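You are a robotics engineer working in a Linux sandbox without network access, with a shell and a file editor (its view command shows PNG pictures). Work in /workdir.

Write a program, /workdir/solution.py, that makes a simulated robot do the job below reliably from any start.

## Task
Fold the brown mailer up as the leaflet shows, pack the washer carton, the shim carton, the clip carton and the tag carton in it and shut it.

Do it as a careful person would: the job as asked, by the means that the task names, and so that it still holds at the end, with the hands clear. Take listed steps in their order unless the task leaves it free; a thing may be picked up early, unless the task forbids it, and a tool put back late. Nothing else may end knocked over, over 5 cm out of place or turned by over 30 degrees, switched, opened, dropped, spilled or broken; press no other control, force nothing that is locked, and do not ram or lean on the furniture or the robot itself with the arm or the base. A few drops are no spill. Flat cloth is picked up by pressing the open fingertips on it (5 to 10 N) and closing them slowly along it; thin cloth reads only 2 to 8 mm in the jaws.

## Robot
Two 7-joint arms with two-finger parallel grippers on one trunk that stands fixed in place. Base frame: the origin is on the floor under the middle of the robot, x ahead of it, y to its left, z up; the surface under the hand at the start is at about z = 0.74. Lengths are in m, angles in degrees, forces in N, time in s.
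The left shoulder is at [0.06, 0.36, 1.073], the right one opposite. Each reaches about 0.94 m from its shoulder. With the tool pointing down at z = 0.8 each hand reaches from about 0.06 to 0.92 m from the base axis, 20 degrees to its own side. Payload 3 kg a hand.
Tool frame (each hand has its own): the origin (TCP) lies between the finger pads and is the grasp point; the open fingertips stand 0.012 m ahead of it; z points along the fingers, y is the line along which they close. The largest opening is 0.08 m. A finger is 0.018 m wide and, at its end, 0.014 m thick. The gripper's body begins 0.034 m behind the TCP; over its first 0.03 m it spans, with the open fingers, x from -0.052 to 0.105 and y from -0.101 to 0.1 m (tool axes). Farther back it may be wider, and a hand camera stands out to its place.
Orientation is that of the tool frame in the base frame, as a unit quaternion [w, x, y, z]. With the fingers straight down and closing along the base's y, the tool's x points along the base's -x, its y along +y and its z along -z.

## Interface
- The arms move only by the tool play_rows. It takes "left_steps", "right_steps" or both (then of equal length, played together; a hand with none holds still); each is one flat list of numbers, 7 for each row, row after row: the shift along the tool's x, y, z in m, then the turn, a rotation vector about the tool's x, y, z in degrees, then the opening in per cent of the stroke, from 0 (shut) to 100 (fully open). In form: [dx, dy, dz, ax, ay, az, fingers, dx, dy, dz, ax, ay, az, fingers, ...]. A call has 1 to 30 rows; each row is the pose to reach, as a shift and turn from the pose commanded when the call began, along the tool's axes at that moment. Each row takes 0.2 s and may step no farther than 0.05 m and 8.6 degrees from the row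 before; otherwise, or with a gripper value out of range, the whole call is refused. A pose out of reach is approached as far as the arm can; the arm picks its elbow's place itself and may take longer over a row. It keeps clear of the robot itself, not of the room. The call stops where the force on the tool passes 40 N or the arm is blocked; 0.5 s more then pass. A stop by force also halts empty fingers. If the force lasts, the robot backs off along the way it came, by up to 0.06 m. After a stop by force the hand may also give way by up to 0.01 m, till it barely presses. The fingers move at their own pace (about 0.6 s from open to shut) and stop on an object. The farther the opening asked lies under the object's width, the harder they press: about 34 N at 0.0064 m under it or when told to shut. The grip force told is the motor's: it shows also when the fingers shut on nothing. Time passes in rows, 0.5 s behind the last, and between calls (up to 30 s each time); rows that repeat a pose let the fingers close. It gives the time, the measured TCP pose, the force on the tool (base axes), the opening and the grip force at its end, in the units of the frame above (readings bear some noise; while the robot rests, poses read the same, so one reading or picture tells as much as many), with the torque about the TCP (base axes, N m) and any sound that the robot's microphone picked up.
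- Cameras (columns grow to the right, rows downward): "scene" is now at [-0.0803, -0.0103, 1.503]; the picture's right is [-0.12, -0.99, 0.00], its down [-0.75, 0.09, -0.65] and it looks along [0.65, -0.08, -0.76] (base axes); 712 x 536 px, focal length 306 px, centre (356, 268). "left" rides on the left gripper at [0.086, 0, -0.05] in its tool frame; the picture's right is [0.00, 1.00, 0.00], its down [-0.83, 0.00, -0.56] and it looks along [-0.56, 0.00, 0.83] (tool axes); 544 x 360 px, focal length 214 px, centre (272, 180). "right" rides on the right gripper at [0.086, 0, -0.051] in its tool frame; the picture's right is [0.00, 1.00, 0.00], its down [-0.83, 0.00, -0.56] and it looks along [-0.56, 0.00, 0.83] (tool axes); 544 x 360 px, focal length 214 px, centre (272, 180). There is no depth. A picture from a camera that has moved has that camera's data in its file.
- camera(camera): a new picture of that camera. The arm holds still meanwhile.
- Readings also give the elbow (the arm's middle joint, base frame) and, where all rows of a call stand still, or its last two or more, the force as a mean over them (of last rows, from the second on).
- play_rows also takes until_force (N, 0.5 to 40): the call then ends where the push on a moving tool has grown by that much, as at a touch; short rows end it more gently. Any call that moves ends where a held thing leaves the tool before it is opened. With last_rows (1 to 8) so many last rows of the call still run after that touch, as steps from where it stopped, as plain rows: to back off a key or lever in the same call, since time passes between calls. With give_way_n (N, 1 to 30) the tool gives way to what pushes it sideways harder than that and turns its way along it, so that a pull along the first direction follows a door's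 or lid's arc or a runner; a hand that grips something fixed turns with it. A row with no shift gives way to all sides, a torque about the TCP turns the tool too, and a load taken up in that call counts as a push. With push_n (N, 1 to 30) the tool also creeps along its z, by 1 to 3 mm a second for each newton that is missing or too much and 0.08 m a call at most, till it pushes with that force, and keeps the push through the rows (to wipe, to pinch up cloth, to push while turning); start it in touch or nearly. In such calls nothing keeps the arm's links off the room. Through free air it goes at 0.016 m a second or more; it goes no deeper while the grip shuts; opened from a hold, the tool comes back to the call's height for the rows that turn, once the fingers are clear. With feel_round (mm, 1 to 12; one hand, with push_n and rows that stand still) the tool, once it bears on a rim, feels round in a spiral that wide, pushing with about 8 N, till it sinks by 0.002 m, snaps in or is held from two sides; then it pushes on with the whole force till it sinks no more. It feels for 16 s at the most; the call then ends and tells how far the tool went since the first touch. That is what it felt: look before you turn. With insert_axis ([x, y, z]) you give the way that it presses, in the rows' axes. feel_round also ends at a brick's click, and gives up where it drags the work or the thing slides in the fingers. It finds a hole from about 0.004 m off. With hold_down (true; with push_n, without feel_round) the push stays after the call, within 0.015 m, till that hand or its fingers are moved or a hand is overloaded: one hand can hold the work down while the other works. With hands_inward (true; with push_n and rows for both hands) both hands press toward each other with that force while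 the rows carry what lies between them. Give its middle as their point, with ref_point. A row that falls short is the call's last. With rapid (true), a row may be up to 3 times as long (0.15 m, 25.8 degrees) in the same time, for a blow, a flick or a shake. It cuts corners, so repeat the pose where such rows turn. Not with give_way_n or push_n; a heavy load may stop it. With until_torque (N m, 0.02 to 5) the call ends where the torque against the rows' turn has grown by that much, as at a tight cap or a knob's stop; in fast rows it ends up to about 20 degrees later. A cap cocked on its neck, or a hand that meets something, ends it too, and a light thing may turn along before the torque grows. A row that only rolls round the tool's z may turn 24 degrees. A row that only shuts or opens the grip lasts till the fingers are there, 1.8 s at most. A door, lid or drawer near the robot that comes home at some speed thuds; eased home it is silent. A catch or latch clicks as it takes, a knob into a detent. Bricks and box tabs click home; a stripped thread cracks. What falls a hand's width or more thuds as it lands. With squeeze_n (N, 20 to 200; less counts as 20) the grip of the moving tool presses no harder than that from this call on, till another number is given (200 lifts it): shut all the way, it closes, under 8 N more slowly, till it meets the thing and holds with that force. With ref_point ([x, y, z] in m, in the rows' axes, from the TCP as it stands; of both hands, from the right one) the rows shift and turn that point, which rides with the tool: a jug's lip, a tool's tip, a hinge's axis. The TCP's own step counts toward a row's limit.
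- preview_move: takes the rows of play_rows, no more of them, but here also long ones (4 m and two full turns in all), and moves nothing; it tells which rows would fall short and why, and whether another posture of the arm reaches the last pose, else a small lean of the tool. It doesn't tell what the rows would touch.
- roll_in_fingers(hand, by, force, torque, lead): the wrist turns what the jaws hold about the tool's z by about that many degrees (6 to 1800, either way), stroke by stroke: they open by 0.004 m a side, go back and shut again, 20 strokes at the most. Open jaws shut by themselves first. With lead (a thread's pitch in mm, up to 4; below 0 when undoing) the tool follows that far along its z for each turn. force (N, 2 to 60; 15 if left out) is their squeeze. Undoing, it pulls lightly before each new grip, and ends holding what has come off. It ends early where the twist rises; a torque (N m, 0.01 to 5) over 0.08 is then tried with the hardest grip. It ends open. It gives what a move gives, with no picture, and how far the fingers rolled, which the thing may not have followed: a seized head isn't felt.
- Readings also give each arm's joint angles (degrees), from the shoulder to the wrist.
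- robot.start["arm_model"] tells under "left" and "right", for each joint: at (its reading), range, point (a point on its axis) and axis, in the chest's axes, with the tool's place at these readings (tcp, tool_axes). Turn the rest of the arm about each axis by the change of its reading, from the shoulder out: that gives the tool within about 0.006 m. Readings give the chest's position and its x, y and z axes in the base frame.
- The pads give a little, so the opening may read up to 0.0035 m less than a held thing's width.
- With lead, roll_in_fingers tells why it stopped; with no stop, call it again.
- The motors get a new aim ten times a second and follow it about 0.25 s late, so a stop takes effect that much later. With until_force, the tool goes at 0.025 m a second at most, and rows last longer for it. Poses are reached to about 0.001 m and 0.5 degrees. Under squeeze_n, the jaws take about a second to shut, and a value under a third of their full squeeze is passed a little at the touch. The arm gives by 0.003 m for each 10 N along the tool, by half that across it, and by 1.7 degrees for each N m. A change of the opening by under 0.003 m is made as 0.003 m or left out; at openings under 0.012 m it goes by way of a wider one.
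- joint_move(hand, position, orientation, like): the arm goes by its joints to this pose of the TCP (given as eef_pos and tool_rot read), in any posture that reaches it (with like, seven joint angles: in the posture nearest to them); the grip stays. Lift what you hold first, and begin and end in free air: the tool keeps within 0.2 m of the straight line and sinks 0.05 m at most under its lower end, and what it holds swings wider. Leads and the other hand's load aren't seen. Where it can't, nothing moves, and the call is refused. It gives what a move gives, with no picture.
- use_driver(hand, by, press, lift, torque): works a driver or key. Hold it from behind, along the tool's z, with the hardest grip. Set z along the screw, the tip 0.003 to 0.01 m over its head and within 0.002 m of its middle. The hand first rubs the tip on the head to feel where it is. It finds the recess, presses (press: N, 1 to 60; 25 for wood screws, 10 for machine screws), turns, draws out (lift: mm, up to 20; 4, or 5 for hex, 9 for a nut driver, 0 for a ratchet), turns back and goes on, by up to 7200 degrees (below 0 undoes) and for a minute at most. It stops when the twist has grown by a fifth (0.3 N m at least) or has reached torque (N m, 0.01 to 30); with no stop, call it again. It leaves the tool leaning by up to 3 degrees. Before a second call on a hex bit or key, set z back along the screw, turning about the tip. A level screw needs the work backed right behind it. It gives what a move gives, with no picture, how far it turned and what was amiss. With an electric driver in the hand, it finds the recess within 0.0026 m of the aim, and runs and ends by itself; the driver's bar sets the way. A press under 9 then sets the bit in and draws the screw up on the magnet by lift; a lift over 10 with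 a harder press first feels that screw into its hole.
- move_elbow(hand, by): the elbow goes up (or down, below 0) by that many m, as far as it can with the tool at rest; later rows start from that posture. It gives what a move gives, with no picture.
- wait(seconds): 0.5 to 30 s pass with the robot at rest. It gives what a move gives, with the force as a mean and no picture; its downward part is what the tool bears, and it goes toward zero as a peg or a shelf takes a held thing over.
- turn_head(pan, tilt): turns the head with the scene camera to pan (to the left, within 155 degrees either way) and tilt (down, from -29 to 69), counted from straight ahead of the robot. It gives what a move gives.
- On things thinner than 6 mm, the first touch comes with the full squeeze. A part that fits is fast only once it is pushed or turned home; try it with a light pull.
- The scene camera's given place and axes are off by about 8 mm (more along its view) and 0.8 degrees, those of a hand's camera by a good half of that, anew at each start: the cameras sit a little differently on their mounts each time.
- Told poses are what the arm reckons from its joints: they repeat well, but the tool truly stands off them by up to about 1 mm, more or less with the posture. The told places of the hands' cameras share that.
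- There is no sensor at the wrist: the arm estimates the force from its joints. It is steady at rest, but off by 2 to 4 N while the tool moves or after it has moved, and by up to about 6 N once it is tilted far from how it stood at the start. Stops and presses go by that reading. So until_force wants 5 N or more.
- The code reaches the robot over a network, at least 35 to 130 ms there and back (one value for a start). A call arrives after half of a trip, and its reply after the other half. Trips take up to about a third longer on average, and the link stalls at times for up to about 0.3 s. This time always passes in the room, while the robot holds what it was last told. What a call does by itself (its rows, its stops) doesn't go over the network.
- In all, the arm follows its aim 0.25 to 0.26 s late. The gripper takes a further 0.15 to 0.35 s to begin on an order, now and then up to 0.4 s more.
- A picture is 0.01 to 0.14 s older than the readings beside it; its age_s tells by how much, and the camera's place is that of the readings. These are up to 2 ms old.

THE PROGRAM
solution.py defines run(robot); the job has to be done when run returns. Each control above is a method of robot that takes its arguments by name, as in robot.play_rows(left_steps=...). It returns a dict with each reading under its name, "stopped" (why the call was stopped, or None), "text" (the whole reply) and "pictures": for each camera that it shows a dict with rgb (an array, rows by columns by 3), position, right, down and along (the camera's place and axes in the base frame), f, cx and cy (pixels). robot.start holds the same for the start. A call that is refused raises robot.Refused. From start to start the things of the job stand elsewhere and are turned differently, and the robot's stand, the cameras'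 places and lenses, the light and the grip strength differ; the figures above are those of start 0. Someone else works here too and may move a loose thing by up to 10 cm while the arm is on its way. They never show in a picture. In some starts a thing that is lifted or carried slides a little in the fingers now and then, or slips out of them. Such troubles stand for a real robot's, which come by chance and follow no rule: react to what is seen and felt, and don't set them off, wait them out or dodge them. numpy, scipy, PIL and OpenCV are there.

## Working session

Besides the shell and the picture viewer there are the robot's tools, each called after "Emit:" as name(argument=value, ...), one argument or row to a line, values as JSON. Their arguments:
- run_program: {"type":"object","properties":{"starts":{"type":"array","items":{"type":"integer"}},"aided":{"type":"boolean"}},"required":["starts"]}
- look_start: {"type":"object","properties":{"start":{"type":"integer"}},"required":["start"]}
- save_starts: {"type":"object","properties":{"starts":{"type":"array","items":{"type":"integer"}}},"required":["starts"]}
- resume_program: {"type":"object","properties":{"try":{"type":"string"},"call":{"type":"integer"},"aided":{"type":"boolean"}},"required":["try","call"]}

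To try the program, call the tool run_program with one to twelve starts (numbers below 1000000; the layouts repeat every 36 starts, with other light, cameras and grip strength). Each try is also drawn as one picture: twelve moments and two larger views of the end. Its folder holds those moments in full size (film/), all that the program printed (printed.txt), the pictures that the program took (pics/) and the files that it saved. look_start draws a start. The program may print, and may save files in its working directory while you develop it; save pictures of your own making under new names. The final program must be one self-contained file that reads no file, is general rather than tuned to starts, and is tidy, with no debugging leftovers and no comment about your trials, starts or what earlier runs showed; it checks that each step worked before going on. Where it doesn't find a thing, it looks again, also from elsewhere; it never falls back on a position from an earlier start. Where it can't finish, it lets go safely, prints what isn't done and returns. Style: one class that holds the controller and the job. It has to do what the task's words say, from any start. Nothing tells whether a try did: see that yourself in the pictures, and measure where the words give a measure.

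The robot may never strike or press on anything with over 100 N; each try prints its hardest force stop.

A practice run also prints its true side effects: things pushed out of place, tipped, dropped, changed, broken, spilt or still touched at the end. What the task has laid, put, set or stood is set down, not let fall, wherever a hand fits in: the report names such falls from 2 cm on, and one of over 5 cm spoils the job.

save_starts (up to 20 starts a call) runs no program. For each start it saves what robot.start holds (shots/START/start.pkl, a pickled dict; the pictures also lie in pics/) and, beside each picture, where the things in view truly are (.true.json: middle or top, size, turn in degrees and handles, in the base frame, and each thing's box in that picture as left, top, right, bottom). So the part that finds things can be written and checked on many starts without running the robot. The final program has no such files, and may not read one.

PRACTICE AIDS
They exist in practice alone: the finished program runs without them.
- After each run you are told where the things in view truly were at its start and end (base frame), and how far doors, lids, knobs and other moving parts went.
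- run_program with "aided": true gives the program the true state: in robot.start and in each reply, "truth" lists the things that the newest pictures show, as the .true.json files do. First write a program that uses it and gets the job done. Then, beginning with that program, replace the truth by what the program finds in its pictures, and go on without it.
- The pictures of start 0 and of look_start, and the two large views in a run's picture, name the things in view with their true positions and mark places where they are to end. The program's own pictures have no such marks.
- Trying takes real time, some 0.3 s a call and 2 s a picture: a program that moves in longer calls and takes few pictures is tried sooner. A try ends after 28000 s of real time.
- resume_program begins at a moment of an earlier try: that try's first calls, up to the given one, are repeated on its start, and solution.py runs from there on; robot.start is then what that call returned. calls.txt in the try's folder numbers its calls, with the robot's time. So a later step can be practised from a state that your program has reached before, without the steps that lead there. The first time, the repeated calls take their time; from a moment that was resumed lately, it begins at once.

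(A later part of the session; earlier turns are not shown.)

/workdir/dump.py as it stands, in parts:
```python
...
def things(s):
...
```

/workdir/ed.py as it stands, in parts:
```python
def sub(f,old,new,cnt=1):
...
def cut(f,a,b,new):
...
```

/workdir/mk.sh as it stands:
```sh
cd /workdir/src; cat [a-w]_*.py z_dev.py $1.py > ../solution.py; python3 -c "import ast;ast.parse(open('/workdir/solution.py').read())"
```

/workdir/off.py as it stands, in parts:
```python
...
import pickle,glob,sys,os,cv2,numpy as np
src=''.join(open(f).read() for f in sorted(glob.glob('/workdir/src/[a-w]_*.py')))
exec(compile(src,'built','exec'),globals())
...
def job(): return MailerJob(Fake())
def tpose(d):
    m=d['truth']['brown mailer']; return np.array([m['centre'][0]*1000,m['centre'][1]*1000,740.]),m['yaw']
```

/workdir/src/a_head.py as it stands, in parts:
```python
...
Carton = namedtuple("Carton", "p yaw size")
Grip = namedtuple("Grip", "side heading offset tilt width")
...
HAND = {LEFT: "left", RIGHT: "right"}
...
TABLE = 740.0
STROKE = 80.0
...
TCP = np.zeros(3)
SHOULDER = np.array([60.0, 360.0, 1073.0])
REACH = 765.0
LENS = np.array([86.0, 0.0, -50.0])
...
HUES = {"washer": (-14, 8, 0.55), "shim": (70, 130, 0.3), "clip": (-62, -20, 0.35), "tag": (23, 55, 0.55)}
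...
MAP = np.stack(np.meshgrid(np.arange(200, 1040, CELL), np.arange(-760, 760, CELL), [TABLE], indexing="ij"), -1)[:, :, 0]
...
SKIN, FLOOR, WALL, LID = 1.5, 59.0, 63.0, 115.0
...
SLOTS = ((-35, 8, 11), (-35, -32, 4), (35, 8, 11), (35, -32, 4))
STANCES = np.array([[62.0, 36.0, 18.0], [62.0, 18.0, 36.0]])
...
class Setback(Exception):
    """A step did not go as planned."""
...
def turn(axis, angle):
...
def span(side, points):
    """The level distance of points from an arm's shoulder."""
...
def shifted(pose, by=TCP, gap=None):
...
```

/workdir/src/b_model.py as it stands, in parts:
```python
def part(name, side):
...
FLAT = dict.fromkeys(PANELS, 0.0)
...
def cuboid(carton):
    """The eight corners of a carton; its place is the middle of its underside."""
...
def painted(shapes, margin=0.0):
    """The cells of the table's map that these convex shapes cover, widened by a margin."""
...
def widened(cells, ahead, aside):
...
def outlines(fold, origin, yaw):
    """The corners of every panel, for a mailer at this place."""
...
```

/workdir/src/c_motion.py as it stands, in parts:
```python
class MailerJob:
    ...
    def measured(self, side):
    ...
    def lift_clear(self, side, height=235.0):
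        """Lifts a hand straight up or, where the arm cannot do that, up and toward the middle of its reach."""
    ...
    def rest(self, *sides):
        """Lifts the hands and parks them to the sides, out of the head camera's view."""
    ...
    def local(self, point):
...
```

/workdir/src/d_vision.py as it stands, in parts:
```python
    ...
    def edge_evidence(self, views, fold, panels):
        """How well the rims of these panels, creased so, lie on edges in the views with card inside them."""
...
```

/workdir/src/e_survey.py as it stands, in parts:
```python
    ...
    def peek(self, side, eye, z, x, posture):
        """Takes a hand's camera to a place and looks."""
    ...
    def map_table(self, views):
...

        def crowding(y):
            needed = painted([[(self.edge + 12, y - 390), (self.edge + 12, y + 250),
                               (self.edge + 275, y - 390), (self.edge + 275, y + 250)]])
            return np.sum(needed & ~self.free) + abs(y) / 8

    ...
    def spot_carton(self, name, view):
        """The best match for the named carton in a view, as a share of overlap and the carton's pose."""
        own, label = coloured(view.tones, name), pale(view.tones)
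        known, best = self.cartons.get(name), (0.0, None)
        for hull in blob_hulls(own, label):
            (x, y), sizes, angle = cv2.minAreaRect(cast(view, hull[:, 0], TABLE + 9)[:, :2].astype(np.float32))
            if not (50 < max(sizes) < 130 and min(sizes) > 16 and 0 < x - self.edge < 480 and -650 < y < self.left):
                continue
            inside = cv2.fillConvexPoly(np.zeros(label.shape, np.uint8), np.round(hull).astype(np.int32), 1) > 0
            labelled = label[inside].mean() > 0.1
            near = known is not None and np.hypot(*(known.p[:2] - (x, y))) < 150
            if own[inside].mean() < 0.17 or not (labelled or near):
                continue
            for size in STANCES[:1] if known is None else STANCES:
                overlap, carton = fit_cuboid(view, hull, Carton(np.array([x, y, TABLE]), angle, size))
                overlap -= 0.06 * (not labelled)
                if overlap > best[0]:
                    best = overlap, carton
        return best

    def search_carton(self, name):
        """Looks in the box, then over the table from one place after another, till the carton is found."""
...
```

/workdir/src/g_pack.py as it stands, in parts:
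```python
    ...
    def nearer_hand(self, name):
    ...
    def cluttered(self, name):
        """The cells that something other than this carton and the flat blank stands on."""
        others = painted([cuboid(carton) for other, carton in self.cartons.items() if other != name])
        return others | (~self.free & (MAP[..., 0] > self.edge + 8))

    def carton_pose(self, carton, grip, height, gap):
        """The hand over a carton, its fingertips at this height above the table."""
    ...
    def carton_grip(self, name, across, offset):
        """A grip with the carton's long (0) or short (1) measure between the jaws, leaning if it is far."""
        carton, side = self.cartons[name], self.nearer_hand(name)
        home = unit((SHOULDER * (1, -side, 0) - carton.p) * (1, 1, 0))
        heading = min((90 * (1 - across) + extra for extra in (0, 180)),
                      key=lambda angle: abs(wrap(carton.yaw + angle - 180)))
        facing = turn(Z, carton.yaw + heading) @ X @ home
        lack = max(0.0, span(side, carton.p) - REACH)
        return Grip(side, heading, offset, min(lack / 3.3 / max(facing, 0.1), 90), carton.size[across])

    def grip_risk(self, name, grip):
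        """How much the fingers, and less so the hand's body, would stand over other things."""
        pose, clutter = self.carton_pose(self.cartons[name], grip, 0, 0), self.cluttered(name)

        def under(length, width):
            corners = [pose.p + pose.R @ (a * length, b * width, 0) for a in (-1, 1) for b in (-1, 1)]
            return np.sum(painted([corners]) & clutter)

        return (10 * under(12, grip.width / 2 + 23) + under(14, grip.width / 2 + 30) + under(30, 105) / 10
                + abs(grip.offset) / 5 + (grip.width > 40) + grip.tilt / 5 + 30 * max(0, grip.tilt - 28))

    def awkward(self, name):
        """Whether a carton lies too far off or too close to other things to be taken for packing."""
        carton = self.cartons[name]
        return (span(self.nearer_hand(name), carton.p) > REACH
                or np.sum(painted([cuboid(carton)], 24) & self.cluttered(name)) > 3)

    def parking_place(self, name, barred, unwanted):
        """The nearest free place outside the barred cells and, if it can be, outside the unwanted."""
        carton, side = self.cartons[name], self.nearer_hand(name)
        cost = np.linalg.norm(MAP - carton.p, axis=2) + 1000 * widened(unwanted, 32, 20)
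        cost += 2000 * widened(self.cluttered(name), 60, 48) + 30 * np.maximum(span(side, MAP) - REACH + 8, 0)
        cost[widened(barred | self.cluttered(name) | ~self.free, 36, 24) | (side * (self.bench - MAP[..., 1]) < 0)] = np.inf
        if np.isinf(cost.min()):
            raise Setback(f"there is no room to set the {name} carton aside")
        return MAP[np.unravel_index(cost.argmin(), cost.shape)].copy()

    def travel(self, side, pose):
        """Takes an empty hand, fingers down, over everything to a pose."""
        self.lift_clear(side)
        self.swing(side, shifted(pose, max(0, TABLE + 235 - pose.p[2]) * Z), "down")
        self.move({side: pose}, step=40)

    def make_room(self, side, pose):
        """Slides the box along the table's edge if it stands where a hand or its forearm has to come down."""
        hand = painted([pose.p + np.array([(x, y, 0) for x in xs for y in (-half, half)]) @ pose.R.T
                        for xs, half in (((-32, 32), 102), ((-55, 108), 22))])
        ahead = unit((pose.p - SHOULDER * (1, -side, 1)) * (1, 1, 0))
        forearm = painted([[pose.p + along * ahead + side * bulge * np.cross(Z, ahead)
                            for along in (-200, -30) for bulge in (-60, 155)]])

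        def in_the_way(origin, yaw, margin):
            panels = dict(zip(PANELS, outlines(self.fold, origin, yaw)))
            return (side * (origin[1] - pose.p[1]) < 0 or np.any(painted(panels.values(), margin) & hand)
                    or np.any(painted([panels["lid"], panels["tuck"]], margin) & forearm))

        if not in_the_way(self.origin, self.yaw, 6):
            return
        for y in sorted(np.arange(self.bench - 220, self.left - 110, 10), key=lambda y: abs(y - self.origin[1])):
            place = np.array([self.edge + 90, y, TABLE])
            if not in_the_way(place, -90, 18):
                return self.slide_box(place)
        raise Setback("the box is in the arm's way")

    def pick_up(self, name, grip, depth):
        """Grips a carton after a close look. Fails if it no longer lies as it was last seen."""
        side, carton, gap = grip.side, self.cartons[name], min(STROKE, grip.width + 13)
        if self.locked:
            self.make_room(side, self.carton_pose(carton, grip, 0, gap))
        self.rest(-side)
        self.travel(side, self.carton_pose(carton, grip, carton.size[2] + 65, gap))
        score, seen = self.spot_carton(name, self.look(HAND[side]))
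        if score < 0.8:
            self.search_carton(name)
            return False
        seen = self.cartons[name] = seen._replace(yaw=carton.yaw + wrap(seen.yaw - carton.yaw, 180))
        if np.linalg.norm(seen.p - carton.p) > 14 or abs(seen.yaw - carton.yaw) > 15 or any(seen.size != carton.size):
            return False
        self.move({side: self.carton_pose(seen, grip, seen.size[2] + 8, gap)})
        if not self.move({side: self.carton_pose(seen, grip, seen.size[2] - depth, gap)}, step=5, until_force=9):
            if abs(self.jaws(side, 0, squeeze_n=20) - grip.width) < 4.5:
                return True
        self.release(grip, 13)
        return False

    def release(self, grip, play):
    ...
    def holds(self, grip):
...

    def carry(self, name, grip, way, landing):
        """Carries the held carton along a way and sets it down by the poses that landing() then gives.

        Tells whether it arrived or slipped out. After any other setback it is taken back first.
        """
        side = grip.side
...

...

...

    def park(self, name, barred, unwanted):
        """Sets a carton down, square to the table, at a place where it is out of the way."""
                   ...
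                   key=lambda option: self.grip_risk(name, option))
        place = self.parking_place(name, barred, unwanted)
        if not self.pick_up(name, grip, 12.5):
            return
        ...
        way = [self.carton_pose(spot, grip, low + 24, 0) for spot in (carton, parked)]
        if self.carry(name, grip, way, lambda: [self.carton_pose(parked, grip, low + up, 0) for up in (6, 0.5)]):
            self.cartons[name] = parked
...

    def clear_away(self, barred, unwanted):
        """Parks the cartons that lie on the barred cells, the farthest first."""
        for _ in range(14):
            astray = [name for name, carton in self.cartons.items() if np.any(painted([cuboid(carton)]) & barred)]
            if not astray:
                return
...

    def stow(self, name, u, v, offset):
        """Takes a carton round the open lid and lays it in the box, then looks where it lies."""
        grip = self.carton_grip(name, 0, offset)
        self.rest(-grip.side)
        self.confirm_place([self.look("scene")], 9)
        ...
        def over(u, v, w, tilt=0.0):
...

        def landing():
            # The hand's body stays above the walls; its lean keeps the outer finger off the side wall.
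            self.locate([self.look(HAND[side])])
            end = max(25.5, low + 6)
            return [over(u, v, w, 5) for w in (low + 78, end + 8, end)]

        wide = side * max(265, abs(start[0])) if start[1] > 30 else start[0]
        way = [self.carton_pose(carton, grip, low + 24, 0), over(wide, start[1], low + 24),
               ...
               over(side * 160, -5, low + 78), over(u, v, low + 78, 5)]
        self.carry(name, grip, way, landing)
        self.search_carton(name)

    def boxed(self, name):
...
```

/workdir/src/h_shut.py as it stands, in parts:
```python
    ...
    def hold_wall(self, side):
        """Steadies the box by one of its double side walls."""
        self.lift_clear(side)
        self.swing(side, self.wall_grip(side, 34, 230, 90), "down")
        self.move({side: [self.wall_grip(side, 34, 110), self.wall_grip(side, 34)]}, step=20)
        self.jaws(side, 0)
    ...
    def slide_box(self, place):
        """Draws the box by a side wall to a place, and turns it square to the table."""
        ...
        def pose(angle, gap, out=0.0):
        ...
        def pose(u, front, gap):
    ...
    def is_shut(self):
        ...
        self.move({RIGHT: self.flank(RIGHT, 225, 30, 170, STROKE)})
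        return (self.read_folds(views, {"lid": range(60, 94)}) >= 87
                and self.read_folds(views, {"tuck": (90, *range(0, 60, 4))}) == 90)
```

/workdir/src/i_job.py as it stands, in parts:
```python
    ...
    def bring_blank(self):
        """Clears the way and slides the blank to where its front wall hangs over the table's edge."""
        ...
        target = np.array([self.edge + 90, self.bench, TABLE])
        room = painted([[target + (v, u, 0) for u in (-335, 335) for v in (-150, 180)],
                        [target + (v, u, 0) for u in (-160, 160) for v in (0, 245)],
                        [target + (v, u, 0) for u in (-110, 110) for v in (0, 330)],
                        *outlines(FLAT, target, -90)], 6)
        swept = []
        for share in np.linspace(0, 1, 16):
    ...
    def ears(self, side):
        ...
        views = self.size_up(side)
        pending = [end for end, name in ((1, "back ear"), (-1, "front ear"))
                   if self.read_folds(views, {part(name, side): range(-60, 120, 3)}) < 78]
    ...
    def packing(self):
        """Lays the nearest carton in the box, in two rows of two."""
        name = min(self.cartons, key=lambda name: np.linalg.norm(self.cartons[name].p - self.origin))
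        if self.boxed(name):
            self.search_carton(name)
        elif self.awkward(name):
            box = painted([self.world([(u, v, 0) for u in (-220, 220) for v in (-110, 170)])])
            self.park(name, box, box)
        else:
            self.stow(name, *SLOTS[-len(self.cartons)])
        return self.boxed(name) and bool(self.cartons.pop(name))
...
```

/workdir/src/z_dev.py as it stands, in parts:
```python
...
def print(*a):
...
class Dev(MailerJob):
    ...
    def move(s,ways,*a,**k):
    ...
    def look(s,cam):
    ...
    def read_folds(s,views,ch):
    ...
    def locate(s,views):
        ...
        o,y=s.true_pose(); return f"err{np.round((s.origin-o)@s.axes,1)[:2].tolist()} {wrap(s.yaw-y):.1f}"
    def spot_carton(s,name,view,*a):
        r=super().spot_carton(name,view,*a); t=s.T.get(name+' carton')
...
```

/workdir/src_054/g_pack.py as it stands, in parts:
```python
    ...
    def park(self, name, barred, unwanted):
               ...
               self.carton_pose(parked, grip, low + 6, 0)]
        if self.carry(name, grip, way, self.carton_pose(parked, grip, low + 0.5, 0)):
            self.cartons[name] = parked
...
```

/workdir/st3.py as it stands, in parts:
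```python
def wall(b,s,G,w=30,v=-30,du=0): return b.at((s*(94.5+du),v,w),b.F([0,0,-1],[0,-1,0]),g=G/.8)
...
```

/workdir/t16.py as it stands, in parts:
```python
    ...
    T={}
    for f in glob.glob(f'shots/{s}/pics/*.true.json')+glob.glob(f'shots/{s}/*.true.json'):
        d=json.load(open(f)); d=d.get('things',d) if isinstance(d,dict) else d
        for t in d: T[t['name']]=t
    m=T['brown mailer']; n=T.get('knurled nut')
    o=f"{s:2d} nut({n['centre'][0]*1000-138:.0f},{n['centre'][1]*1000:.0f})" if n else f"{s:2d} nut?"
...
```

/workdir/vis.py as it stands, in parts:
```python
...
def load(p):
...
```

```bash
cd /workdir && cp -r src src_073 && cat ed.py && cat > p1.py <<'EOF'
from ed import *
sub('a_head','REACH = 765.0','REACH = 780.0')
sub('e_survey','''            needed = painted([[(self.edge + 12, y - 390), (self.edge + 12, y + 250),
                               (self.edge + 275, y - 390), (self.edge + 275, y + 250)]])
''','''            needed = painted([[(self.edge + ahead, y + aside) for ahead in (12, 275) for aside in (-376, 356)]])
''')
sub('e_survey','''            if not (50 < max(sizes) < 130 and min(sizes) > 16 and 0 < x - self.edge < 480 and -650 < y < self.left):
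                continue
            inside = cv2.fillConvexPoly(np.zeros(label.shape, np.uint8), np.round(hull).astype(np.int32), 1) > 0
            labelled = label[inside].mean() > 0.1
            near = known is not None and np.hypot(*(known.p[:2] - (x, y))) < 150
''','''            near = known is not None and np.hypot(*(known.p[:2] - (x, y))) < 150
            on_table = 0 < x - self.edge < 480 and -650 < y < self.left
            if not (50 < max(sizes) < 130 and min(sizes) > 16 and (on_table or near)):
                continue
            inside = cv2.fillConvexPoly(np.zeros(label.shape, np.uint8), np.round(hull).astype(np.int32), 1) > 0
            labelled = label[inside].mean() > 0.1
''')
sub('e_survey','''            self.lift_clear(side)
            score, carton = self.spot_carton(name, self.peek(side, (x - 130, y, TABLE + 330), -Z, -X, "down"))
''','''            self.lift_clear(side, 290)
            eye = (np.clip(x - 130, 300, 660), y, TABLE + 340)
            score, carton = self.spot_carton(name, self.peek(side, eye, -Z, -X, "down"))
''')
sub('g_pack','''        facing = turn(Z, carton.yaw + heading) @ X @ home
        lack = max(0.0, span(side, carton.p) - REACH)
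        return Grip(side, heading, offset, min(lack / 3.3 / max(facing, 0.1), 90), carton.size[across])
''','''        along = turn(Z, carton.yaw + heading) @ X
        lack = max(0.0, span(side, carton.p + offset * along) - REACH)
        return Grip(side, heading, offset, min(lack / 3.0 / max(along @ home, 0.1), 90), carton.size[across])
''')
sub('g_pack','''    def awkward(self, name):
        """Whether a carton lies too far off or too close to other things to be taken for packing."""
        carton = self.cartons[name]
        return (span(self.nearer_hand(name), carton.p) > REACH
                or np.sum(painted([cuboid(carton)], 24) & self.cluttered(name)) > 3)
''','''    def far(self, name):
        return span(self.nearer_hand(name), self.cartons[name].p) > REACH - 5

    def awkward(self, name):
        """Whether a carton lies too far off or too close to other things to be taken for packing."""
        return self.far(name) or np.sum(painted([cuboid(self.cartons[name])], 24) & self.cluttered(name)) > 3
''')
sub('g_pack','''        cost += 2000 * widened(self.cluttered(name), 60, 48) + 30 * np.maximum(span(side, MAP) - REACH + 8, 0)
        cost[widened(barred | self.cluttered(name) | ~self.free, 36, 24) | (side * (self.bench - MAP[..., 1]) < 0)] = np.inf
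''','''        cost += 2000 * widened(self.cluttered(name), 60, 48) + 3 * np.maximum(span(side, MAP) - REACH + 100, 0)
        cost[widened(barred | self.cluttered(name) | ~self.free, 36, 24)] = np.inf
        cost[(side * (self.bench - MAP[..., 1]) < 0) | (span(side, MAP) > REACH - 15)] = np.inf
''')
sub('g_pack','''        """Takes an empty hand, fingers down, over everything to a pose."""
        self.lift_clear(side)
''','''        """Takes an empty hand, fingers down, to a pose: over the cartons and round the open lid."""
        if self.locked and self.local(self.goal[side].p)[1] > FLOOR and np.linalg.norm(self.goal[side].p - pose.p) > 60:
            self.rest(side)
        self.lift_clear(side)
''')
sub('g_pack','''        if not in_the_way(self.origin, self.yaw, 6):
            return
        for y in sorted(np.arange(self.bench - 220, self.left - 110, 10), key=lambda y: abs(y - self.origin[1])):
            place = np.array([self.edge + 90, y, TABLE])
            if not in_the_way(place, -90, 18):
                return self.slide_box(place)
''','''        if not in_the_way(self.origin, self.yaw, 6):
            return
        for y in sorted(np.arange(self.bench - 220, self.left - 110, 10), key=lambda y: abs(y - self.origin[1])):
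            place = np.array([self.edge + 90, y, TABLE])
            track = painted([[end + (v, u, 0) for end in (self.origin, place) for u in (-104, 104) for v in (-64, 64)]])
            if not in_the_way(place, -90, 18) and not np.any(track & self.cluttered(None)):
                return self.slide_box(place)
''')
sub('g_pack','min(STROKE, grip.width + 13)','grip.width + 18')
sub('g_pack','self.release(grip, 13)','self.release(grip, 18)')
cut('g_pack','    def carry(','    def park(','''    def carry(self, name, grip, way, end):
        """Carries the held carton along a way, lowers it to its end and lets go.

        Tells whether it arrived or slipped out. After any other setback it is taken back first.
        """
        side = grip.side
        way = [self.goal[side], *way]
        try:
            self.move({side: way}, twist=7, carrying=True)
            self.move({side: end}, step=5, carrying=True, until_force=9)
            if self.measured(side).p[2] > end.p[2] + 7:
                raise Setback(f"the {name} carton met something on its way down")
            return self.holds(grip)
        except Setback:
            if not self.holds(grip):
                return False
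            here = self.goal[side]
            passed = max(2, np.argmin([np.linalg.norm(pose.p - here.p) for pose in way]))
            self.move({side: [shifted(here, (way[passed].p[2] + 10 - here.p[2]) * Z), *way[passed - 1:0:-1]]},
                      twist=7, carrying=True)
            self.move({side: way[0]}, step=5, carrying=True, until_force=9)
            raise
        finally:
            self.cartons[name] = self.cartons[name]._replace(p=self.goal[side].p * (1, 1, 0) + TABLE * Z)
            self.release(grip, 6)

''')
sub('g_pack','''        place = self.parking_place(name, barred, unwanted)
''','''        if grip.tilt > 34:
            raise Setback(f"the {name} carton lies out of reach")
        place = self.parking_place(name, barred, unwanted)
''')
sub('g_pack','''lambda: [self.carton_pose(parked, grip, low + up, 0) for up in (6, 0.5)]):''','''self.carton_pose(parked, grip, low + 0.5, 0)):''')
sub('g_pack','''        """Parks the cartons that lie on the barred cells, the farthest first."""
        for _ in range(14):
            astray = [name for name, carton in self.cartons.items() if np.any(painted([cuboid(carton)]) & barred)]
''','''        """Parks the cartons that lie far off or on the barred cells, the farthest first."""
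        for _ in range(14):
            astray = [name for name, carton in self.cartons.items()
                      if self.far(name) or np.any(painted([cuboid(carton)]) & barred)]
''')
sub('g_pack','''        def landing():
            # The hand's body stays above the walls; its lean keeps the outer finger off the side wall.
            self.locate([self.look(HAND[side])])
            end = max(25.5, low + 6)
            return [over(u, v, w, 5) for w in (low + 78, end + 8, end)]

''','')
sub('g_pack','''        self.carry(name, grip, way, landing)
''','''        # The hand's body stays above the walls; its lean keeps the outer finger off the side wall.
        self.carry(name, grip, way, over(u, v, max(25.5, low + 6), 5))
''')
sub('i_job','''        room = painted([[target + (v, u, 0) for u in (-335, 335) for v in (-150, 180)],
                        [target + (v, u, 0) for u in (-160, 160) for v in (0, 245)],
                        [target + (v, u, 0) for u in (-110, 110) for v in (0, 330)],
                        *outlines(FLAT, target, -90)], 6)
''','''        room = painted([[target + (v, u, 0) for u in (-wide, wide) for v in (-150, deep)]
                        for wide, deep in ((345, -55), (300, 175), (160, 245), (110, 330))], 6)
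''')
sub('i_job','''for u in (-220, 220) for v in (-110, 170)])])''','''for u in (-230, 230) for v in (-110, 500)])])''')
cut('h_shut','        return (self.read_folds(views, {"lid": range(60, 94)})',None,'''        if self.read_folds(views, {"lid": range(60, 94)}) < 87:
            return False
        return all(self.edge_evidence(views, {**self.fold, "tuck": angle}, ["tuck"]) < 7 for angle in range(0, 72, 4))
''')
EOF
python3 p1.py && sh mk.sh x2 && tail -12 src/h_shut.py
```

```text
def sub(f,old,new,cnt=1):
    s=open('src/'+f).read(); assert s.count(old)>=1,(f,old); open('src/'+f,'w').write(s.replace(old,new) if cnt==0 else s.replace(old,new,cnt))
def cut(f,a,b,new):
    s=open('src/'+f).read(); i=s.index(a); k=s.index(b,i) if b else len(s); open('src/'+f,'w').write(s[:i]+new+s[k:])Traceback (most recent call last):
  File "/workdir/p1.py", line 2, in <module>
    sub('a_head','REACH = 765.0','REACH = 780.0')
    ~~~^^^^^^^^^^^^^^^^^^^^^^^^^^^^^^^^^^^^^^^^^^
  File "/workdir/ed.py", line 2, in sub
    s=open('src/'+f).read(); assert s.count(old)>=1,(f,old); open('src/'+f,'w').write(s.replace(old,new) if cnt==0 else s.replace(old,new,cnt))
      ~~~~^^^^^^^^^^
FileNotFoundError: [Errno 2] No such file or directory: 'src/a_head'
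```

```bash
cd /workdir && cat > ed.py <<'EOF'
def P(f): return '/workdir/src/'+f+('' if f.endswith('.py') else '.py')
def sub(f,old,new,cnt=1):
    s=open(P(f)).read(); assert s.count(old)>=1,(f,old); open(P(f),'w').write(s.replace(old,new) if cnt==0 else s.replace(old,new,cnt))
def cut(f,a,b,new):
    s=open(P(f)).read(); i=s.index(a); k=s.index(b,i) if b else len(s); open(P(f),'w').write(s[:i]+new+s[k:])
EOF
python3 p1.py && sh mk.sh x2 && tail -12 src/h_shut.py
cat > park_sim.py <<'EOF'
# offline: parking plan for all layouts, from the truth
import json,glob,sys,numpy as np
from off import *
NUT={2:(400,-515),3:(350,-515),7:(350,-415),10:(450,-415),14:(400,-415),17:(400,-415),18:(350,-415),24:(400,-365),27:(350,-415),30:(450,-365),31:(400,-415)}
sheets=[]
for s in range(36):
    T={}
    for f in glob.glob(f'shots/{s}/pics/*.true.json'):
        d=json.load(open(f)); d=d.get('things',d) if isinstance(d,dict) else d
        for t in d: T[t['name']]=t
    n=T.get('knurled nut'); edge,ny=(round(n['centre'][0]*1000-138),n['centre'][1]*1000) if n else NUT[s]
    j=job(); m=T['brown mailer']; j.origin=np.array([m['centre'][0]*1000,m['centre'][1]*1000,740.]); j.yaw=m['yaw']
    j.edge=edge; j.left=ny+776
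    for c in HUES:
        t=T[c+' carton']; j.cartons[c]=Carton(np.array([t['centre'][0]*1000,t['centre'][1]*1000,740.]),t['yaw'],STANCES[0])
    R=lambda x,y,a,b:[(edge+138+x+i*a,ny+y+k*b) for i in(-1,1) for k in(-1,1)]
    obs=painted([R(0,0,17,17),R(75,-35,15,42),R(0,-70,13,13),R(160,-5,18,12),R(160,-70,11,11),[(edge+480,-800),(edge+480,800),(1100,800),(1100,-800)],[(0,-800),(0,ny-110),(1100,ny-110),(1100,-800)]],5)
    j.free=~obs&(MAP[...,0]>edge+4)&(MAP[...,1]<j.left)
    src_=src[src.index('        def crowding'):src.index('    def spot_carton')]
    import textwrap; exec(textwrap.dedent(src_),{**globals(),'self':j})
    out=[]
    def park(name,barred,unwanted):
        g=min((j.carton_grip(name,*w) for w in((1,0),(1,15),(1,-15),(0,0))),key=lambda o:j.grip_risk(name,o))
        p=j.parking_place(name,barred,unwanted); j.cartons[name]=j.cartons[name]._replace(p=p,yaw=180.); out.append(name[0]+(f'~{g.tilt:.0f}' if g.tilt else ''))
    j.park=park; j.survey=lambda:None; j.rest=lambda *a:None
    def slide(o,y): j.origin,j.yaw=o,y; out.append('/')
    j.slide_blank=slide
    try: j.bring_blank()
    except Setback as e: out.append('FAIL '+str(e))
    j.fold.update({'front':90,'back':90,'lid':-18,**{part(n,h):90 for n in('side','rim','lining','front ear','back ear') for h in HAND}}); j.locked=['front']
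    fin=' '.join(f"{c[0]}({j.local(k.p)[0]:.0f},{j.local(k.p)[1]:.0f})" for c,k in j.cartons.items())
    pk=[]
    def sb(p): pk.append(f'S{p[1]-j.bench:.0f}'); j.origin=p
    j.slide_box=sb
    try:
        while j.cartons:
            name=min(j.cartons,key=lambda n:np.linalg.norm(j.cartons[n].p-j.origin))
            if j.awkward(name): pk.append('AWK')
            g=j.carton_grip(name,0,SLOTS[-len(j.cartons)][2]); j.make_room(g.side,j.carton_pose(j.cartons[name],g,0,80)); pk.append(name[0]); j.cartons.pop(name)
    except Setback as e: pk.append('FAIL '+str(e))
    print(s,f'e{edge} b{j.bench}',''.join(out),fin,' '.join(pk))
EOF
python3 park_sim.py
```

```text
        self.wait(6)
        self.move({side: pose(184, 90, 70, out=100)}, step=12)
        self.fold.update({"lid": 90.0, "tuck": 90.0})

    def is_shut(self):
        """Whether a close look from the side shows the lid down and the tuck flap inside."""
        self.move({RIGHT: [self.flank(RIGHT, 200, -10, 100, STROKE), self.flank(RIGHT, 150, -10, 45, STROKE)]})
        views = [self.look("right")]
        self.move({RIGHT: self.flank(RIGHT, 225, 30, 170, STROKE)})
        if self.read_folds(views, {"lid": range(60, 94)}) < 87:
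            return False
        return all(self.edge_evidence(views, {**self.fold, "tuck": angle}, ["tuck"]) < 7 for angle in range(0, 72, 4))
0 e350 b-50 /w w(-290,220) s(-203,252) c(341,206) t(248,251) S-20 s S0 t w c
1 e350 b-50 t/wc w(-310,220) s(-182,289) c(330,68) t(234,216) t c S-20 s w
2 e400 b-95 /tscw w(-239,218) s(-307,218) c(333,38) t(281,218) w c t s
3 e350 b-95 w/c w(-195,228) s(-277,236) c(333,12) t(221,254) S-40 w c S40 t s
4 e400 b90 /wtc w(-266,218) s(-206,310) c(330,42) t(246,218) t c w S-40 s
5 e350 b0 /tscw w(-240,220) s(-308,220) c(332,72) t(276,220) w c t s
6 e400 b90 /tsw w(-238,218) s(-306,218) c(341,139) t(230,218) t S-20 w AWK c s
7 e350 b0 w/sc w(-268,216) s(-200,220) c(332,-12) t(279,268) S-50 s c S-30 t w
8 e400 b90 c/wts w(-246,218) s(-318,218) c(390,-46) t(330,50) S-20 w t c s
9 e450 b0 /csw w(-236,220) s(-304,220) c(332,196) t(351,46) S-20 w AWK t c s
10 e450 b0 /cwts w(-312,220) s(-244,220) c(332,192) t(332,44) s t w c
11 e350 b0 /cswt w(-232,220) s(-300,220) c(332,188) t(332,-12) S-20 w t c s
12 e400 b90 w/ts w(-278,242) s(-210,218) c(282,292) t(330,158) S-60 s t c w
13 e350 b0 c/w w(-304,220) s(-220,266) c(328,-16) t(326,213) c s w t
14 e400 b0 /swt w(-288,218) s(-216,218) c(331,62) t(376,-46) S-40 s c t w
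15 e350 b0 /swct w(-312,220) s(-208,220) c(332,76) t(376,-36) S-40 s c t w
16 e450 b-50 w~18s/c w(-294,216) s(-226,216) c(330,-12) t(345,116) S-20 s c AWK t w
17 e400 b0 /sc w(-234,319) s(-192,218) c(332,-10) t(304,216) S-60 s c t w
18 e350 b0 /tw w(-172,288) s(-256,232) c(336,222) t(332,68) S-50 w t c s
19 e350 b35 w/cs w(-237,216) s(-321,220) c(331,196) t(205,309) S-20 w S10 t s c
20 e400 b90 w/tc w(-242,254) s(-328,234) c(330,78) t(230,218) t c S-20 w AWK s
21 e400 b-95 sc/w w(-307,310) s(-255,214) c(329,-14) t(236,275) c s t w
22 e350 b0 /sc w(-264,285) s(-192,220) c(332,92) t(279,281) S-60 s c S-40 t w
23 e450 b90 c/tw w(-210,220) s(-295,244) c(374,-36) t(330,64) S-60 w t c s
24 e400 b35 c/s w(-249,286) s(-325,218) c(327,-14) t(245,233) c t w s
25 e450 b0 /wcs w(-220,220) s(-312,220) c(332,168) t(381,-26) S-30 w c t s
26 e350 b35 s/wt w(-229,220) s(-297,216) c(263,305) t(331,128) S-30 w t c s
27 e350 b0 w/stc w(-272,216) s(-196,220) c(332,-4) t(332,172) S-50 s c t w
28 e400 b0 /tsc w(-211,251) s(-300,218) c(332,10) t(224,218) t S-30 w c s
29 e350 b-50 w/s w(-234,216) s(-310,220) c(234,219) t(313,232) w AWK c s t
30 e450 b35 /cw w(-333,-12) s(-260,210) c(375,-36) t(301,230) AWK w s c t
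31 e400 b0 c/stw w(-236,218) s(-304,218) c(188,226) t(288,218) S40 c S-10 w t s
32 e400 b0 /wc w(-296,218) s(-213,217) c(332,30) t(339,230) S-40 s c t w
33 e400 b-50 wc/t w(-266,214) s(-235,311) c(326,-6) t(190,238) S40 t S20 w c s
34 e450 b-50 t/wc w(-334,56) s(-270,236) c(378,-44) t(326,56) t AWK w s c
35 e350 b0 /sw w(-244,220) s(-312,220) c(343,-13) t(352,221) w c s t
```

View /workdir/shots/21/pics/000_scene.png

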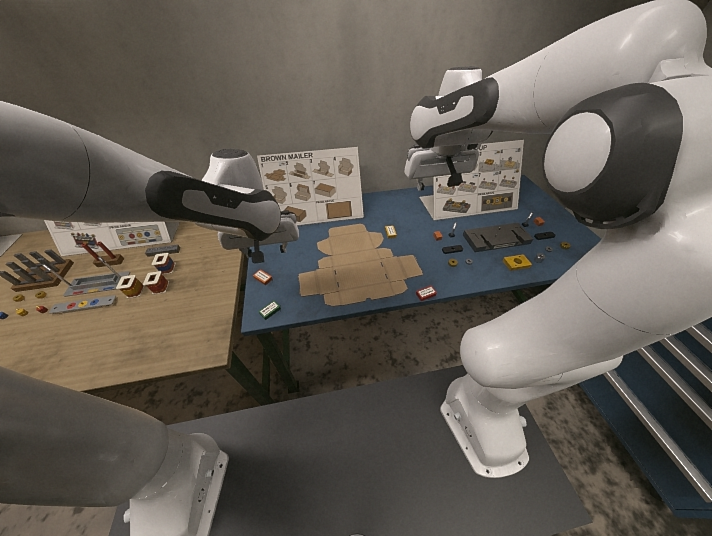

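```bash
cd /workdir && cat > p2.py <<'EOF'
from ed import *
sub('g_pack','''        return others | (~self.free & (MAP[..., 0] > self.edge + 8))
''','''        return others | (~self.free & (MAP[..., 0] > self.edge + 12) & (MAP[..., 1] < self.left - 12))
''')
cut('g_pack','    def grip_risk(','    def far(','''    def under_hand(self, name, grip, length, width):
        """How many cluttered cells lie within these distances of the TCP, along the tool's x and y."""
        pose = self.carton_pose(self.cartons[name], grip, 0, 0)
        corners = [pose.p + pose.R @ (a * length, b * width, 0) for a in (-1, 1) for b in (-1, 1)]
        return np.sum(painted([corners]) & self.cluttered(name))

    def grip_risk(self, name, grip):
        """How much the fingers, and less so the hand's body, would stand over other things."""
        zones = ((12, grip.width / 2 + 25, 10), (14, grip.width / 2 + 32, 1), (30, 105, 0.1))
        return (sum(weight * self.under_hand(name, grip, length, width) for length, width, weight in zones)
                + abs(grip.offset) / 5 + (grip.width > 40) + grip.tilt / 5 + 30 * max(0, grip.tilt - 28))

''')
cut('g_pack','    def awkward(','    def parking_place(','')
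sub('g_pack','''    def stow(self, name, u, v, offset):
        """Takes a carton round the open lid and lays it in the box, then looks where it lies."""
        grip = self.carton_grip(name, 0, offset)
''','''    def stow(self, name, grip, u, v):
        """Takes a carton round the open lid and lays it in the box, then looks where it lies."""
''')
sub('i_job','''        if self.boxed(name):
            self.search_carton(name)
        elif self.awkward(name):
''','''        u, v, offset = SLOTS[-len(self.cartons)]
        grip = self.carton_grip(name, 0, offset)
        if self.boxed(name):
            self.search_carton(name)
        elif self.far(name) or grip.tilt or self.under_hand(name, grip, 12, grip.width / 2 + 24) > 1:
''')
sub('i_job','self.stow(name, *SLOTS[-len(self.cartons)])','self.stow(name, grip, u, v)')
EOF
python3 p2.py && sed -i "s/            if j.awkward(name): pk.append('AWK')/            g=j.carton_grip(name,0,SLOTS[-len(j.cartons)][2]); pk+=['AWK']*bool(j.far(name) or g.tilt or j.under_hand(name,g,12,55)>1)/" park_sim.py && python3 park_sim.py | cut -c1-110 | grep -E "AWK|FAIL|^(16|21|34) "; sh mk.sh x2; python3 lint.py
```

```text
16 e450 b-50 w~18s/c w(-330,196) s(-330,100) c(330,-12) t(345,116) c s AWK t w
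21 e400 b-95 sc/w w(-331,122) s(-327,-14) c(329,-14) t(236,275) s c w S20 t
34 e450 b-50 t/wc w(-334,56) s(-270,236) c(378,-44) t(326,56) t w s c
undefined set()
attrs set()
```

Emit:
run_program(
  starts=[57,70,52,39],
  aided=true,
)

```text
start 57: the program ran to its end; ended at 1179 s after 625 calls; force stops 0; side effects: none; picture: runs/074_start57/film.png
truly, at the start (base frame, m): brown mailer middle [0.56, -0.156, 0.741], turned -89.0 degrees; washer carton middle [0.611, 0.206, 0.749], turned -136.0 degrees; brown mailer inside top [0.564, -0.155, 0.743], turned -89.0 degrees; shim carton middle [0.459, 0.178, 0.749], turned -55.0 degrees; clip carton middle [0.423, -0.363, 0.749], turned 102.0 degrees; tag carton middle [0.765, -0.331, 0.749], turned -2.0 degrees; brown mailer left inner wall middle [0.555, 0.044, 0.741], turned to 0.0 degrees (shut 90.0, open 0.0); brown mailer left wall top middle [0.556, 0.009, 0.741], turned to 0.0 degrees (shut 90.0, open 0.0); brown mailer left outer wall middle [0.556, -0.026, 0.741], turned to -0.0 degrees (shut 90.0, open 0.0); brown mailer right inner wall middle [0.565, -0.355, 0.741], turned to 0.0 degrees (shut 90.0, open 0.0); brown mailer left back ear middle [0.646, -0.032, 0.741], turned to 0.0 degrees (shut 90.0, open 0.0); brown mailer right wall top middle [0.564, -0.32, 0.741], turned to 0.0 degrees (shut 90.0, open 0.0); knurled nut middle [0.538, -0.515, 0.749], turned -90.0 degrees; brown mailer right front ear middle [0.474, -0.279, 0.741], turned to -0.0 degrees (shut 90.0, open 0.0); brown mailer right outer wall middle [0.563, -0.285, 0.741], turned to -0.0 degrees (shut 90.0, open 0.0); brown mailer left front ear middle [0.467, -0.037, 0.741], turned to -0.0 degrees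 (shut 90.0, open 0.0)
truly, at the end (base frame, m): brown mailer right wall top middle [0.49, -0.169, 0.805], turned to 87.6 degrees (shut 90.0, open 0.0); knurled nut middle [0.538, -0.515, 0.749], turned -90.0 degrees; brown mailer right outer wall middle [0.49, -0.173, 0.773], turned to 89.6 degrees (shut 90.0, open 0.0); brown mailer right inner wall middle [0.49, -0.165, 0.774], turned to 91.7 degrees (shut 90.0, open 0.0); brown mailer right lid wing middle [0.492, -0.158, 0.78], turned to 98.6 degrees (shut 90.0, open 0.0); thick washer middle [0.538, -0.585, 0.744], turned -90.0 degrees; clamp strap middle [0.613, -0.55, 0.746], turned -90.0 degrees; brown mailer lid middle [0.495, -0.074, 0.803], turned to 91.5 degrees (shut 90.0, open 0.0); brown mailer front wall middle [0.435, -0.072, 0.773], turned to 90.2 degrees (shut 90.0, open 0.0); brown mailer tuck flap middle [0.438, -0.072, 0.773], turned to 88.1 degrees (shut 90.0, open 0.0)
truly, parts that move: brown mailer left inner wall turns from 90 (shut) to 0 (open) degrees: 0 at the start, 0 to 119 on the way, 94.4 at the end; brown mailer left wall top turns from 90 (shut) to 0 (open) degrees: 0 at the start, 0 to 99.2 on the way, 84.9 at the end; brown mailer left outer wall turns from 90 (shut) to 0 (open) degrees: -0 at the start, -0 to 90.4 on the way, 89.6 at the end; brown mailer right inner wall turns from 90 (shut) to 0 (open) degrees: 0 at the start, -0.1 to 118.8 on the way, 91.7 at the end; brown mailer left back ear turns from 90 (shut) to 0 (open) degrees: 0 at the start, -39 to 154.1 on the way, 89.5 at the end; brown mailer right wall top turns from 90 (shut) to 0 (open) degrees: 0 at the start, -0.1 to 99.1 on the way, 87.6 at the end; brown mailer right front ear turns from 90 (shut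) to 0 (open) degrees: -0 at the start, -0 to 156.3 on the way, 89.5 at the end; brown mailer right outer wall turns from 90 (shut) to 0 (open) degrees: -0 at the start, -0 to 90.4 on the way, 89.6 at the end

start 70: the program ran to its end; ended at 1123 s after 587 calls; force stops 0; side effects: none; picture: runs/074_start70/film.png
truly, at the start (base frame, m): brown mailer middle [0.569, -0.068, 0.741], turned -81.0 degrees; washer carton middle [0.598, 0.258, 0.749], turned -57.0 degrees; brown mailer inside top [0.573, -0.067, 0.743], turned -81.0 degrees; shim carton middle [0.776, 0.22, 0.749], turned 72.0 degrees; clip carton middle [0.495, -0.375, 0.749], turned 31.0 degrees; tag carton middle [0.48, -0.286, 0.749], turned -176.0 degrees; brown mailer right inner wall middle [0.599, -0.265, 0.741], turned to 0.0 degrees (shut 90.0, open 0.0); brown mailer right wall top middle [0.594, -0.231, 0.741], turned to 0.0 degrees (shut 90.0, open 0.0); brown mailer right outer wall middle [0.589, -0.196, 0.741], turned to -0.0 degrees (shut 90.0, open 0.0); brown mailer right back ear middle [0.676, -0.174, 0.741], turned to 0.0 degrees (shut 90.0, open 0.0); brown mailer right front ear middle [0.499, -0.201, 0.741], turned to -0.0 degrees (shut 90.0, open 0.0); brown mailer left back ear middle [0.639, 0.065, 0.741], turned to 0.0 degrees (shut 90.0, open 0.0); brown mailer left inner wall middle [0.539, 0.129, 0.741], turned to 0.0 degrees (shut 90.0, open 0.0); brown mailer left wall top middle [0.544, 0.095, 0.741], turned to 0.0 degrees (shut 90.0, open 0.0); knurled nut middle [0.588, -0.465, 0.749], turned -90.0 degrees; brown mailer left outer wall middle [0.55, 0.061, 0.741], turned to -0.0 degrees (shut 90.0, open 0.0)
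truly, at the end (base frame, m): knurled nut middle [0.588, -0.465, 0.749], turned -90.0 degrees; brown mailer right wall top middle [0.543, -0.147, 0.805], turned to 86.5 degrees (shut 90.0, open 0.0); thick washer middle [0.588, -0.535, 0.744], turned -90.0 degrees; brown mailer right outer wall middle [0.543, -0.15, 0.773], turned to 89.6 degrees (shut 90.0, open 0.0); brown mailer right inner wall middle [0.543, -0.143, 0.774], turned to 92.8 degrees (shut 90.0, open 0.0); brown mailer right lid wing middle [0.545, -0.135, 0.78], turned to 99.2 degrees (shut 90.0, open 0.0); clamp strap middle [0.663, -0.5, 0.746], turned -90.0 degrees
truly, parts that move: brown mailer right inner wall turns from 90 (shut) to 0 (open) degrees: 0 at the start, 0 to 119.7 on the way, 92.8 at the end; brown mailer right wall top turns from 90 (shut) to 0 (open) degrees: 0 at the start, 0 to 99.2 on the way, 86.5 at the end; brown mailer right outer wall turns from 90 (shut) to 0 (open) degrees: -0 at the start, -0.6 to 90.4 on the way, 89.6 at the end; brown mailer right back ear turns from 90 (shut) to 0 (open) degrees: 0 at the start, -66.7 to 152.4 on the way, 89.5 at the end; brown mailer right front ear turns from 90 (shut) to 0 (open) degrees: -0 at the start, -0 to 153.3 on the way, 89.5 at the end; brown mailer left back ear turns from 90 (shut) to 0 (open) degrees: 0 at the start, -37.9 to 152.3 on the way, 89.5 at the end; brown mailer left inner wall turns from 90 (shut) to 0 (open) degrees: 0 at the start, 0 to 119.9 on the way, 95.1 at the end; brown mailer left wall top turns from 90 (shut) to 0 (open) degrees: 0 at the start, 0 to 99.3 on the way, 84.2 at the end

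start 52: the program ran to its end; ended at 682 s after 364 calls; force stops 0; side effects: none; picture: runs/074_start52/film.png
truly, at the start (base frame, m): brown mailer middle [0.655, -0.078, 0.741], turned -151.0 degrees; washer carton middle [0.874, 0.176, 0.749], turned 67.0 degrees; brown mailer inside top [0.657, -0.081, 0.743], turned -151.0 degrees; shim carton middle [0.648, 0.186, 0.749], turned -143.0 degrees; clip carton middle [0.51, -0.336, 0.749], turned 11.0 degrees; tag carton middle [0.656, -0.395, 0.749], turned -57.0 degrees; knurled nut middle [0.588, -0.465, 0.749], turned -90.0 degrees; brown mailer right lid wing middle [0.647, -0.289, 0.741], turned to 0.0 degrees (shut 90.0, open 0.0); brown mailer right back ear middle [0.593, -0.215, 0.741], turned to 0.0 degrees (shut 90.0, open 0.0); brown mailer front wall middle [0.611, 0.001, 0.741], turned to 0.0 degrees (shut 90.0, open 0.0); brown mailer left front ear middle [0.717, 0.06, 0.741], turned to -0.0 degrees (shut 90.0, open 0.0); brown mailer right inner wall middle [0.482, -0.175, 0.741], turned to 0.0 degrees (shut 90.0, open 0.0); thick washer middle [0.588, -0.535, 0.744], turned -90.0 degrees; brown mailer right wall top middle [0.512, -0.158, 0.741], turned to -0.0 degrees (shut 90.0, open 0.0); clamp strap middle [0.663, -0.5, 0.746], turned -90.0 degrees; brown mailer right outer wall middle [0.542, -0.141, 0.741], turned to -0.0 degrees (shut 90.0, open 0.0)
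truly, at the end (base frame, m): brown mailer middle [0.545, -0.048, 0.741], turned -89.0 degrees; washer carton middle [0.735, 0.282, 0.749], turned 0.0 degrees; brown mailer inside top [0.549, -0.048, 0.743], turned -89.0 degrees; shim carton middle [0.516, -0.013, 0.752], turned -89.0 degrees; clip carton middle [0.565, -0.009, 0.752], turned 90.0 degrees; tag carton middle [0.567, -0.083, 0.752], turned -89.0 degrees; knurled nut middle [0.588, -0.465, 0.749], turned -90.0 degrees; brown mailer right wall top middle [0.546, -0.143, 0.805], turned to 88.2 degrees (shut 90.0, open 0.0); thick washer middle [0.588, -0.535, 0.744], turned -90.0 degrees; brown mailer right lid wing middle [0.625, -0.157, 0.859], turned to 0.3 degrees (shut 90.0, open 0.0); brown mailer right outer wall middle [0.546, -0.146, 0.773], turned to 89.6 degrees (shut 90.0, open 0.0); brown mailer right inner wall middle [0.546, -0.139, 0.774], turned to 91.2 degrees (shut 90.0, open 0.0); clamp strap middle [0.663, -0.5, 0.746], turned -90.0 degrees
truly, parts that move: brown mailer right lid wing turns from 90 (shut) to 0 (open) degrees: 0 at the start, -0.8 to 0.6 on the way, 0.3 at the end; brown mailer right back ear turns from 90 (shut) to 0 (open) degrees: 0 at the start, -66.4 to 157.6 on the way, 89.5 at the end; brown mailer front wall turns from 90 (shut) to 0 (open) degrees: 0 at the start, 0 to 125 on the way, 90.1 at the end; brown mailer left front ear turns from 90 (shut) to 0 (open) degrees: -0 at the start, -0 to 154.8 on the way, 89.5 at the end; brown mailer right inner wall turns from 90 (shut) to 0 (open) degrees: 0 at the start, 0 to 116.2 on the way, 91.2 at the end; brown mailer right wall top turns from 90 (shut) to 0 (open) degrees: -0 at the start, -0 to 99.1 on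 the way, 88.2 at the end; brown mailer right outer wall turns from 90 (shut) to 0 (open) degrees: -0 at the start, -0.9 to 90.4 on the way, 89.6 at the end; brown mailer lid turns from 90 (shut) to 0 (open) degrees: -0 at the start, -73.2 to -0 on the way, -18.9 at the end

start 39: the program ran to its end; ended at 1108 s after 590 calls; force stops 0; side effects: none; picture: runs/074_start39/film.png
truly, at the start (base frame, m): brown mailer middle [0.481, -0.072, 0.741], turned -106.0 degrees; washer carton middle [0.428, 0.152, 0.749], turned -130.0 degrees; brown mailer inside top [0.484, -0.074, 0.743], turned -106.0 degrees; shim carton middle [0.676, 0.182, 0.749], turned -156.0 degrees; clip carton middle [0.451, -0.4, 0.749], turned -139.0 degrees; tag carton middle [0.694, -0.316, 0.749], turned 32.0 degrees; brown mailer left inner wall middle [0.536, 0.119, 0.741], turned to 0.0 degrees (shut 90.0, open 0.0); brown mailer left wall top middle [0.526, 0.086, 0.741], turned to 0.0 degrees (shut 90.0, open 0.0); brown mailer left outer wall middle [0.517, 0.052, 0.741], turned to -0.0 degrees (shut 90.0, open 0.0); brown mailer left front ear middle [0.428, 0.069, 0.741], turned to -0.0 degrees (shut 90.0, open 0.0); brown mailer left back ear middle [0.6, 0.019, 0.741], turned to 0.0 degrees (shut 90.0, open 0.0); knurled nut middle [0.488, -0.515, 0.749], turned -90.0 degrees; heel block middle [0.648, -0.52, 0.75], turned -90.0 degrees; clamp strap middle [0.563, -0.55, 0.746], turned -90.0 degrees; tee bolt middle [0.648, -0.585, 0.776], turned -90.0 degrees; brown mailer right lid wing middle [0.623, -0.228, 0.741], turned to 0.0 degrees (shut 90.0, open 0.0)
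truly, at the end (base frame, m): brown mailer right wall top middle [0.451, -0.19, 0.805], turned to 88.3 degrees (shut 90.0, open 0.0); knurled nut middle [0.488, -0.515, 0.749], turned -90.0 degrees; brown mailer right outer wall middle [0.451, -0.194, 0.773], turned to 89.6 degrees (shut 90.0, open 0.0); brown mailer right inner wall middle [0.451, -0.186, 0.774], turned to 91.1 degrees (shut 90.0, open 0.0); brown mailer right lid wing middle [0.452, -0.179, 0.779], turned to 97.5 degrees (shut 90.0, open 0.0); thick washer middle [0.488, -0.585, 0.744], turned -90.0 degrees; clamp strap middle [0.563, -0.55, 0.746], turned -90.0 degrees; brown mailer lid middle [0.452, -0.095, 0.803], turned to 91.5 degrees (shut 90.0, open 0.0); brown mailer front wall middle [0.392, -0.095, 0.773], turned to 90.0 degrees (shut 90.0, open 0.0); heel block middle [0.648, -0.52, 0.75], turned -90.0 degrees; brown mailer back wall middle [0.51, -0.095, 0.773], turned to 90.4 degrees (shut 90.0, open 0.0); tee bolt middle [0.648, -0.585, 0.776], turned -90.0 degrees
truly, parts that move: brown mailer left inner wall turns from 90 (shut) to 0 (open) degrees: 0 at the start, 0 to 111.5 on the way, 93.8 at the end; brown mailer left wall top turns from 90 (shut) to 0 (open) degrees: 0 at the start, 0 to 99.2 on the way, 85.5 at the end; brown mailer left outer wall turns from 90 (shut) to 0 (open) degrees: -0 at the start, -1 to 90.4 on the way, 89.6 at the end; brown mailer left front ear turns from 90 (shut) to 0 (open) degrees: -0 at the start, -0 to 155.2 on the way, 89.5 at the end; brown mailer left back ear turns from 90 (shut) to 0 (open) degrees: 0 at the start, -38.5 to 154.6 on the way, 89.5 at the end; brown mailer right lid wing turns from 90 (shut) to 0 (open) degrees: 0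 at the start, -11.8 to 172 on the way, 97.5 at the end; brown mailer right inner wall turns from 90 (shut) to 0 (open) degrees: 0 at the start, 0 to 109.7 on the way, 91.1 at the end; brown mailer right back ear turns from 90 (shut) to 0 (open) degrees: 0 at the start, -67.1 to 155.5 on the way, 89.5 at the end
```

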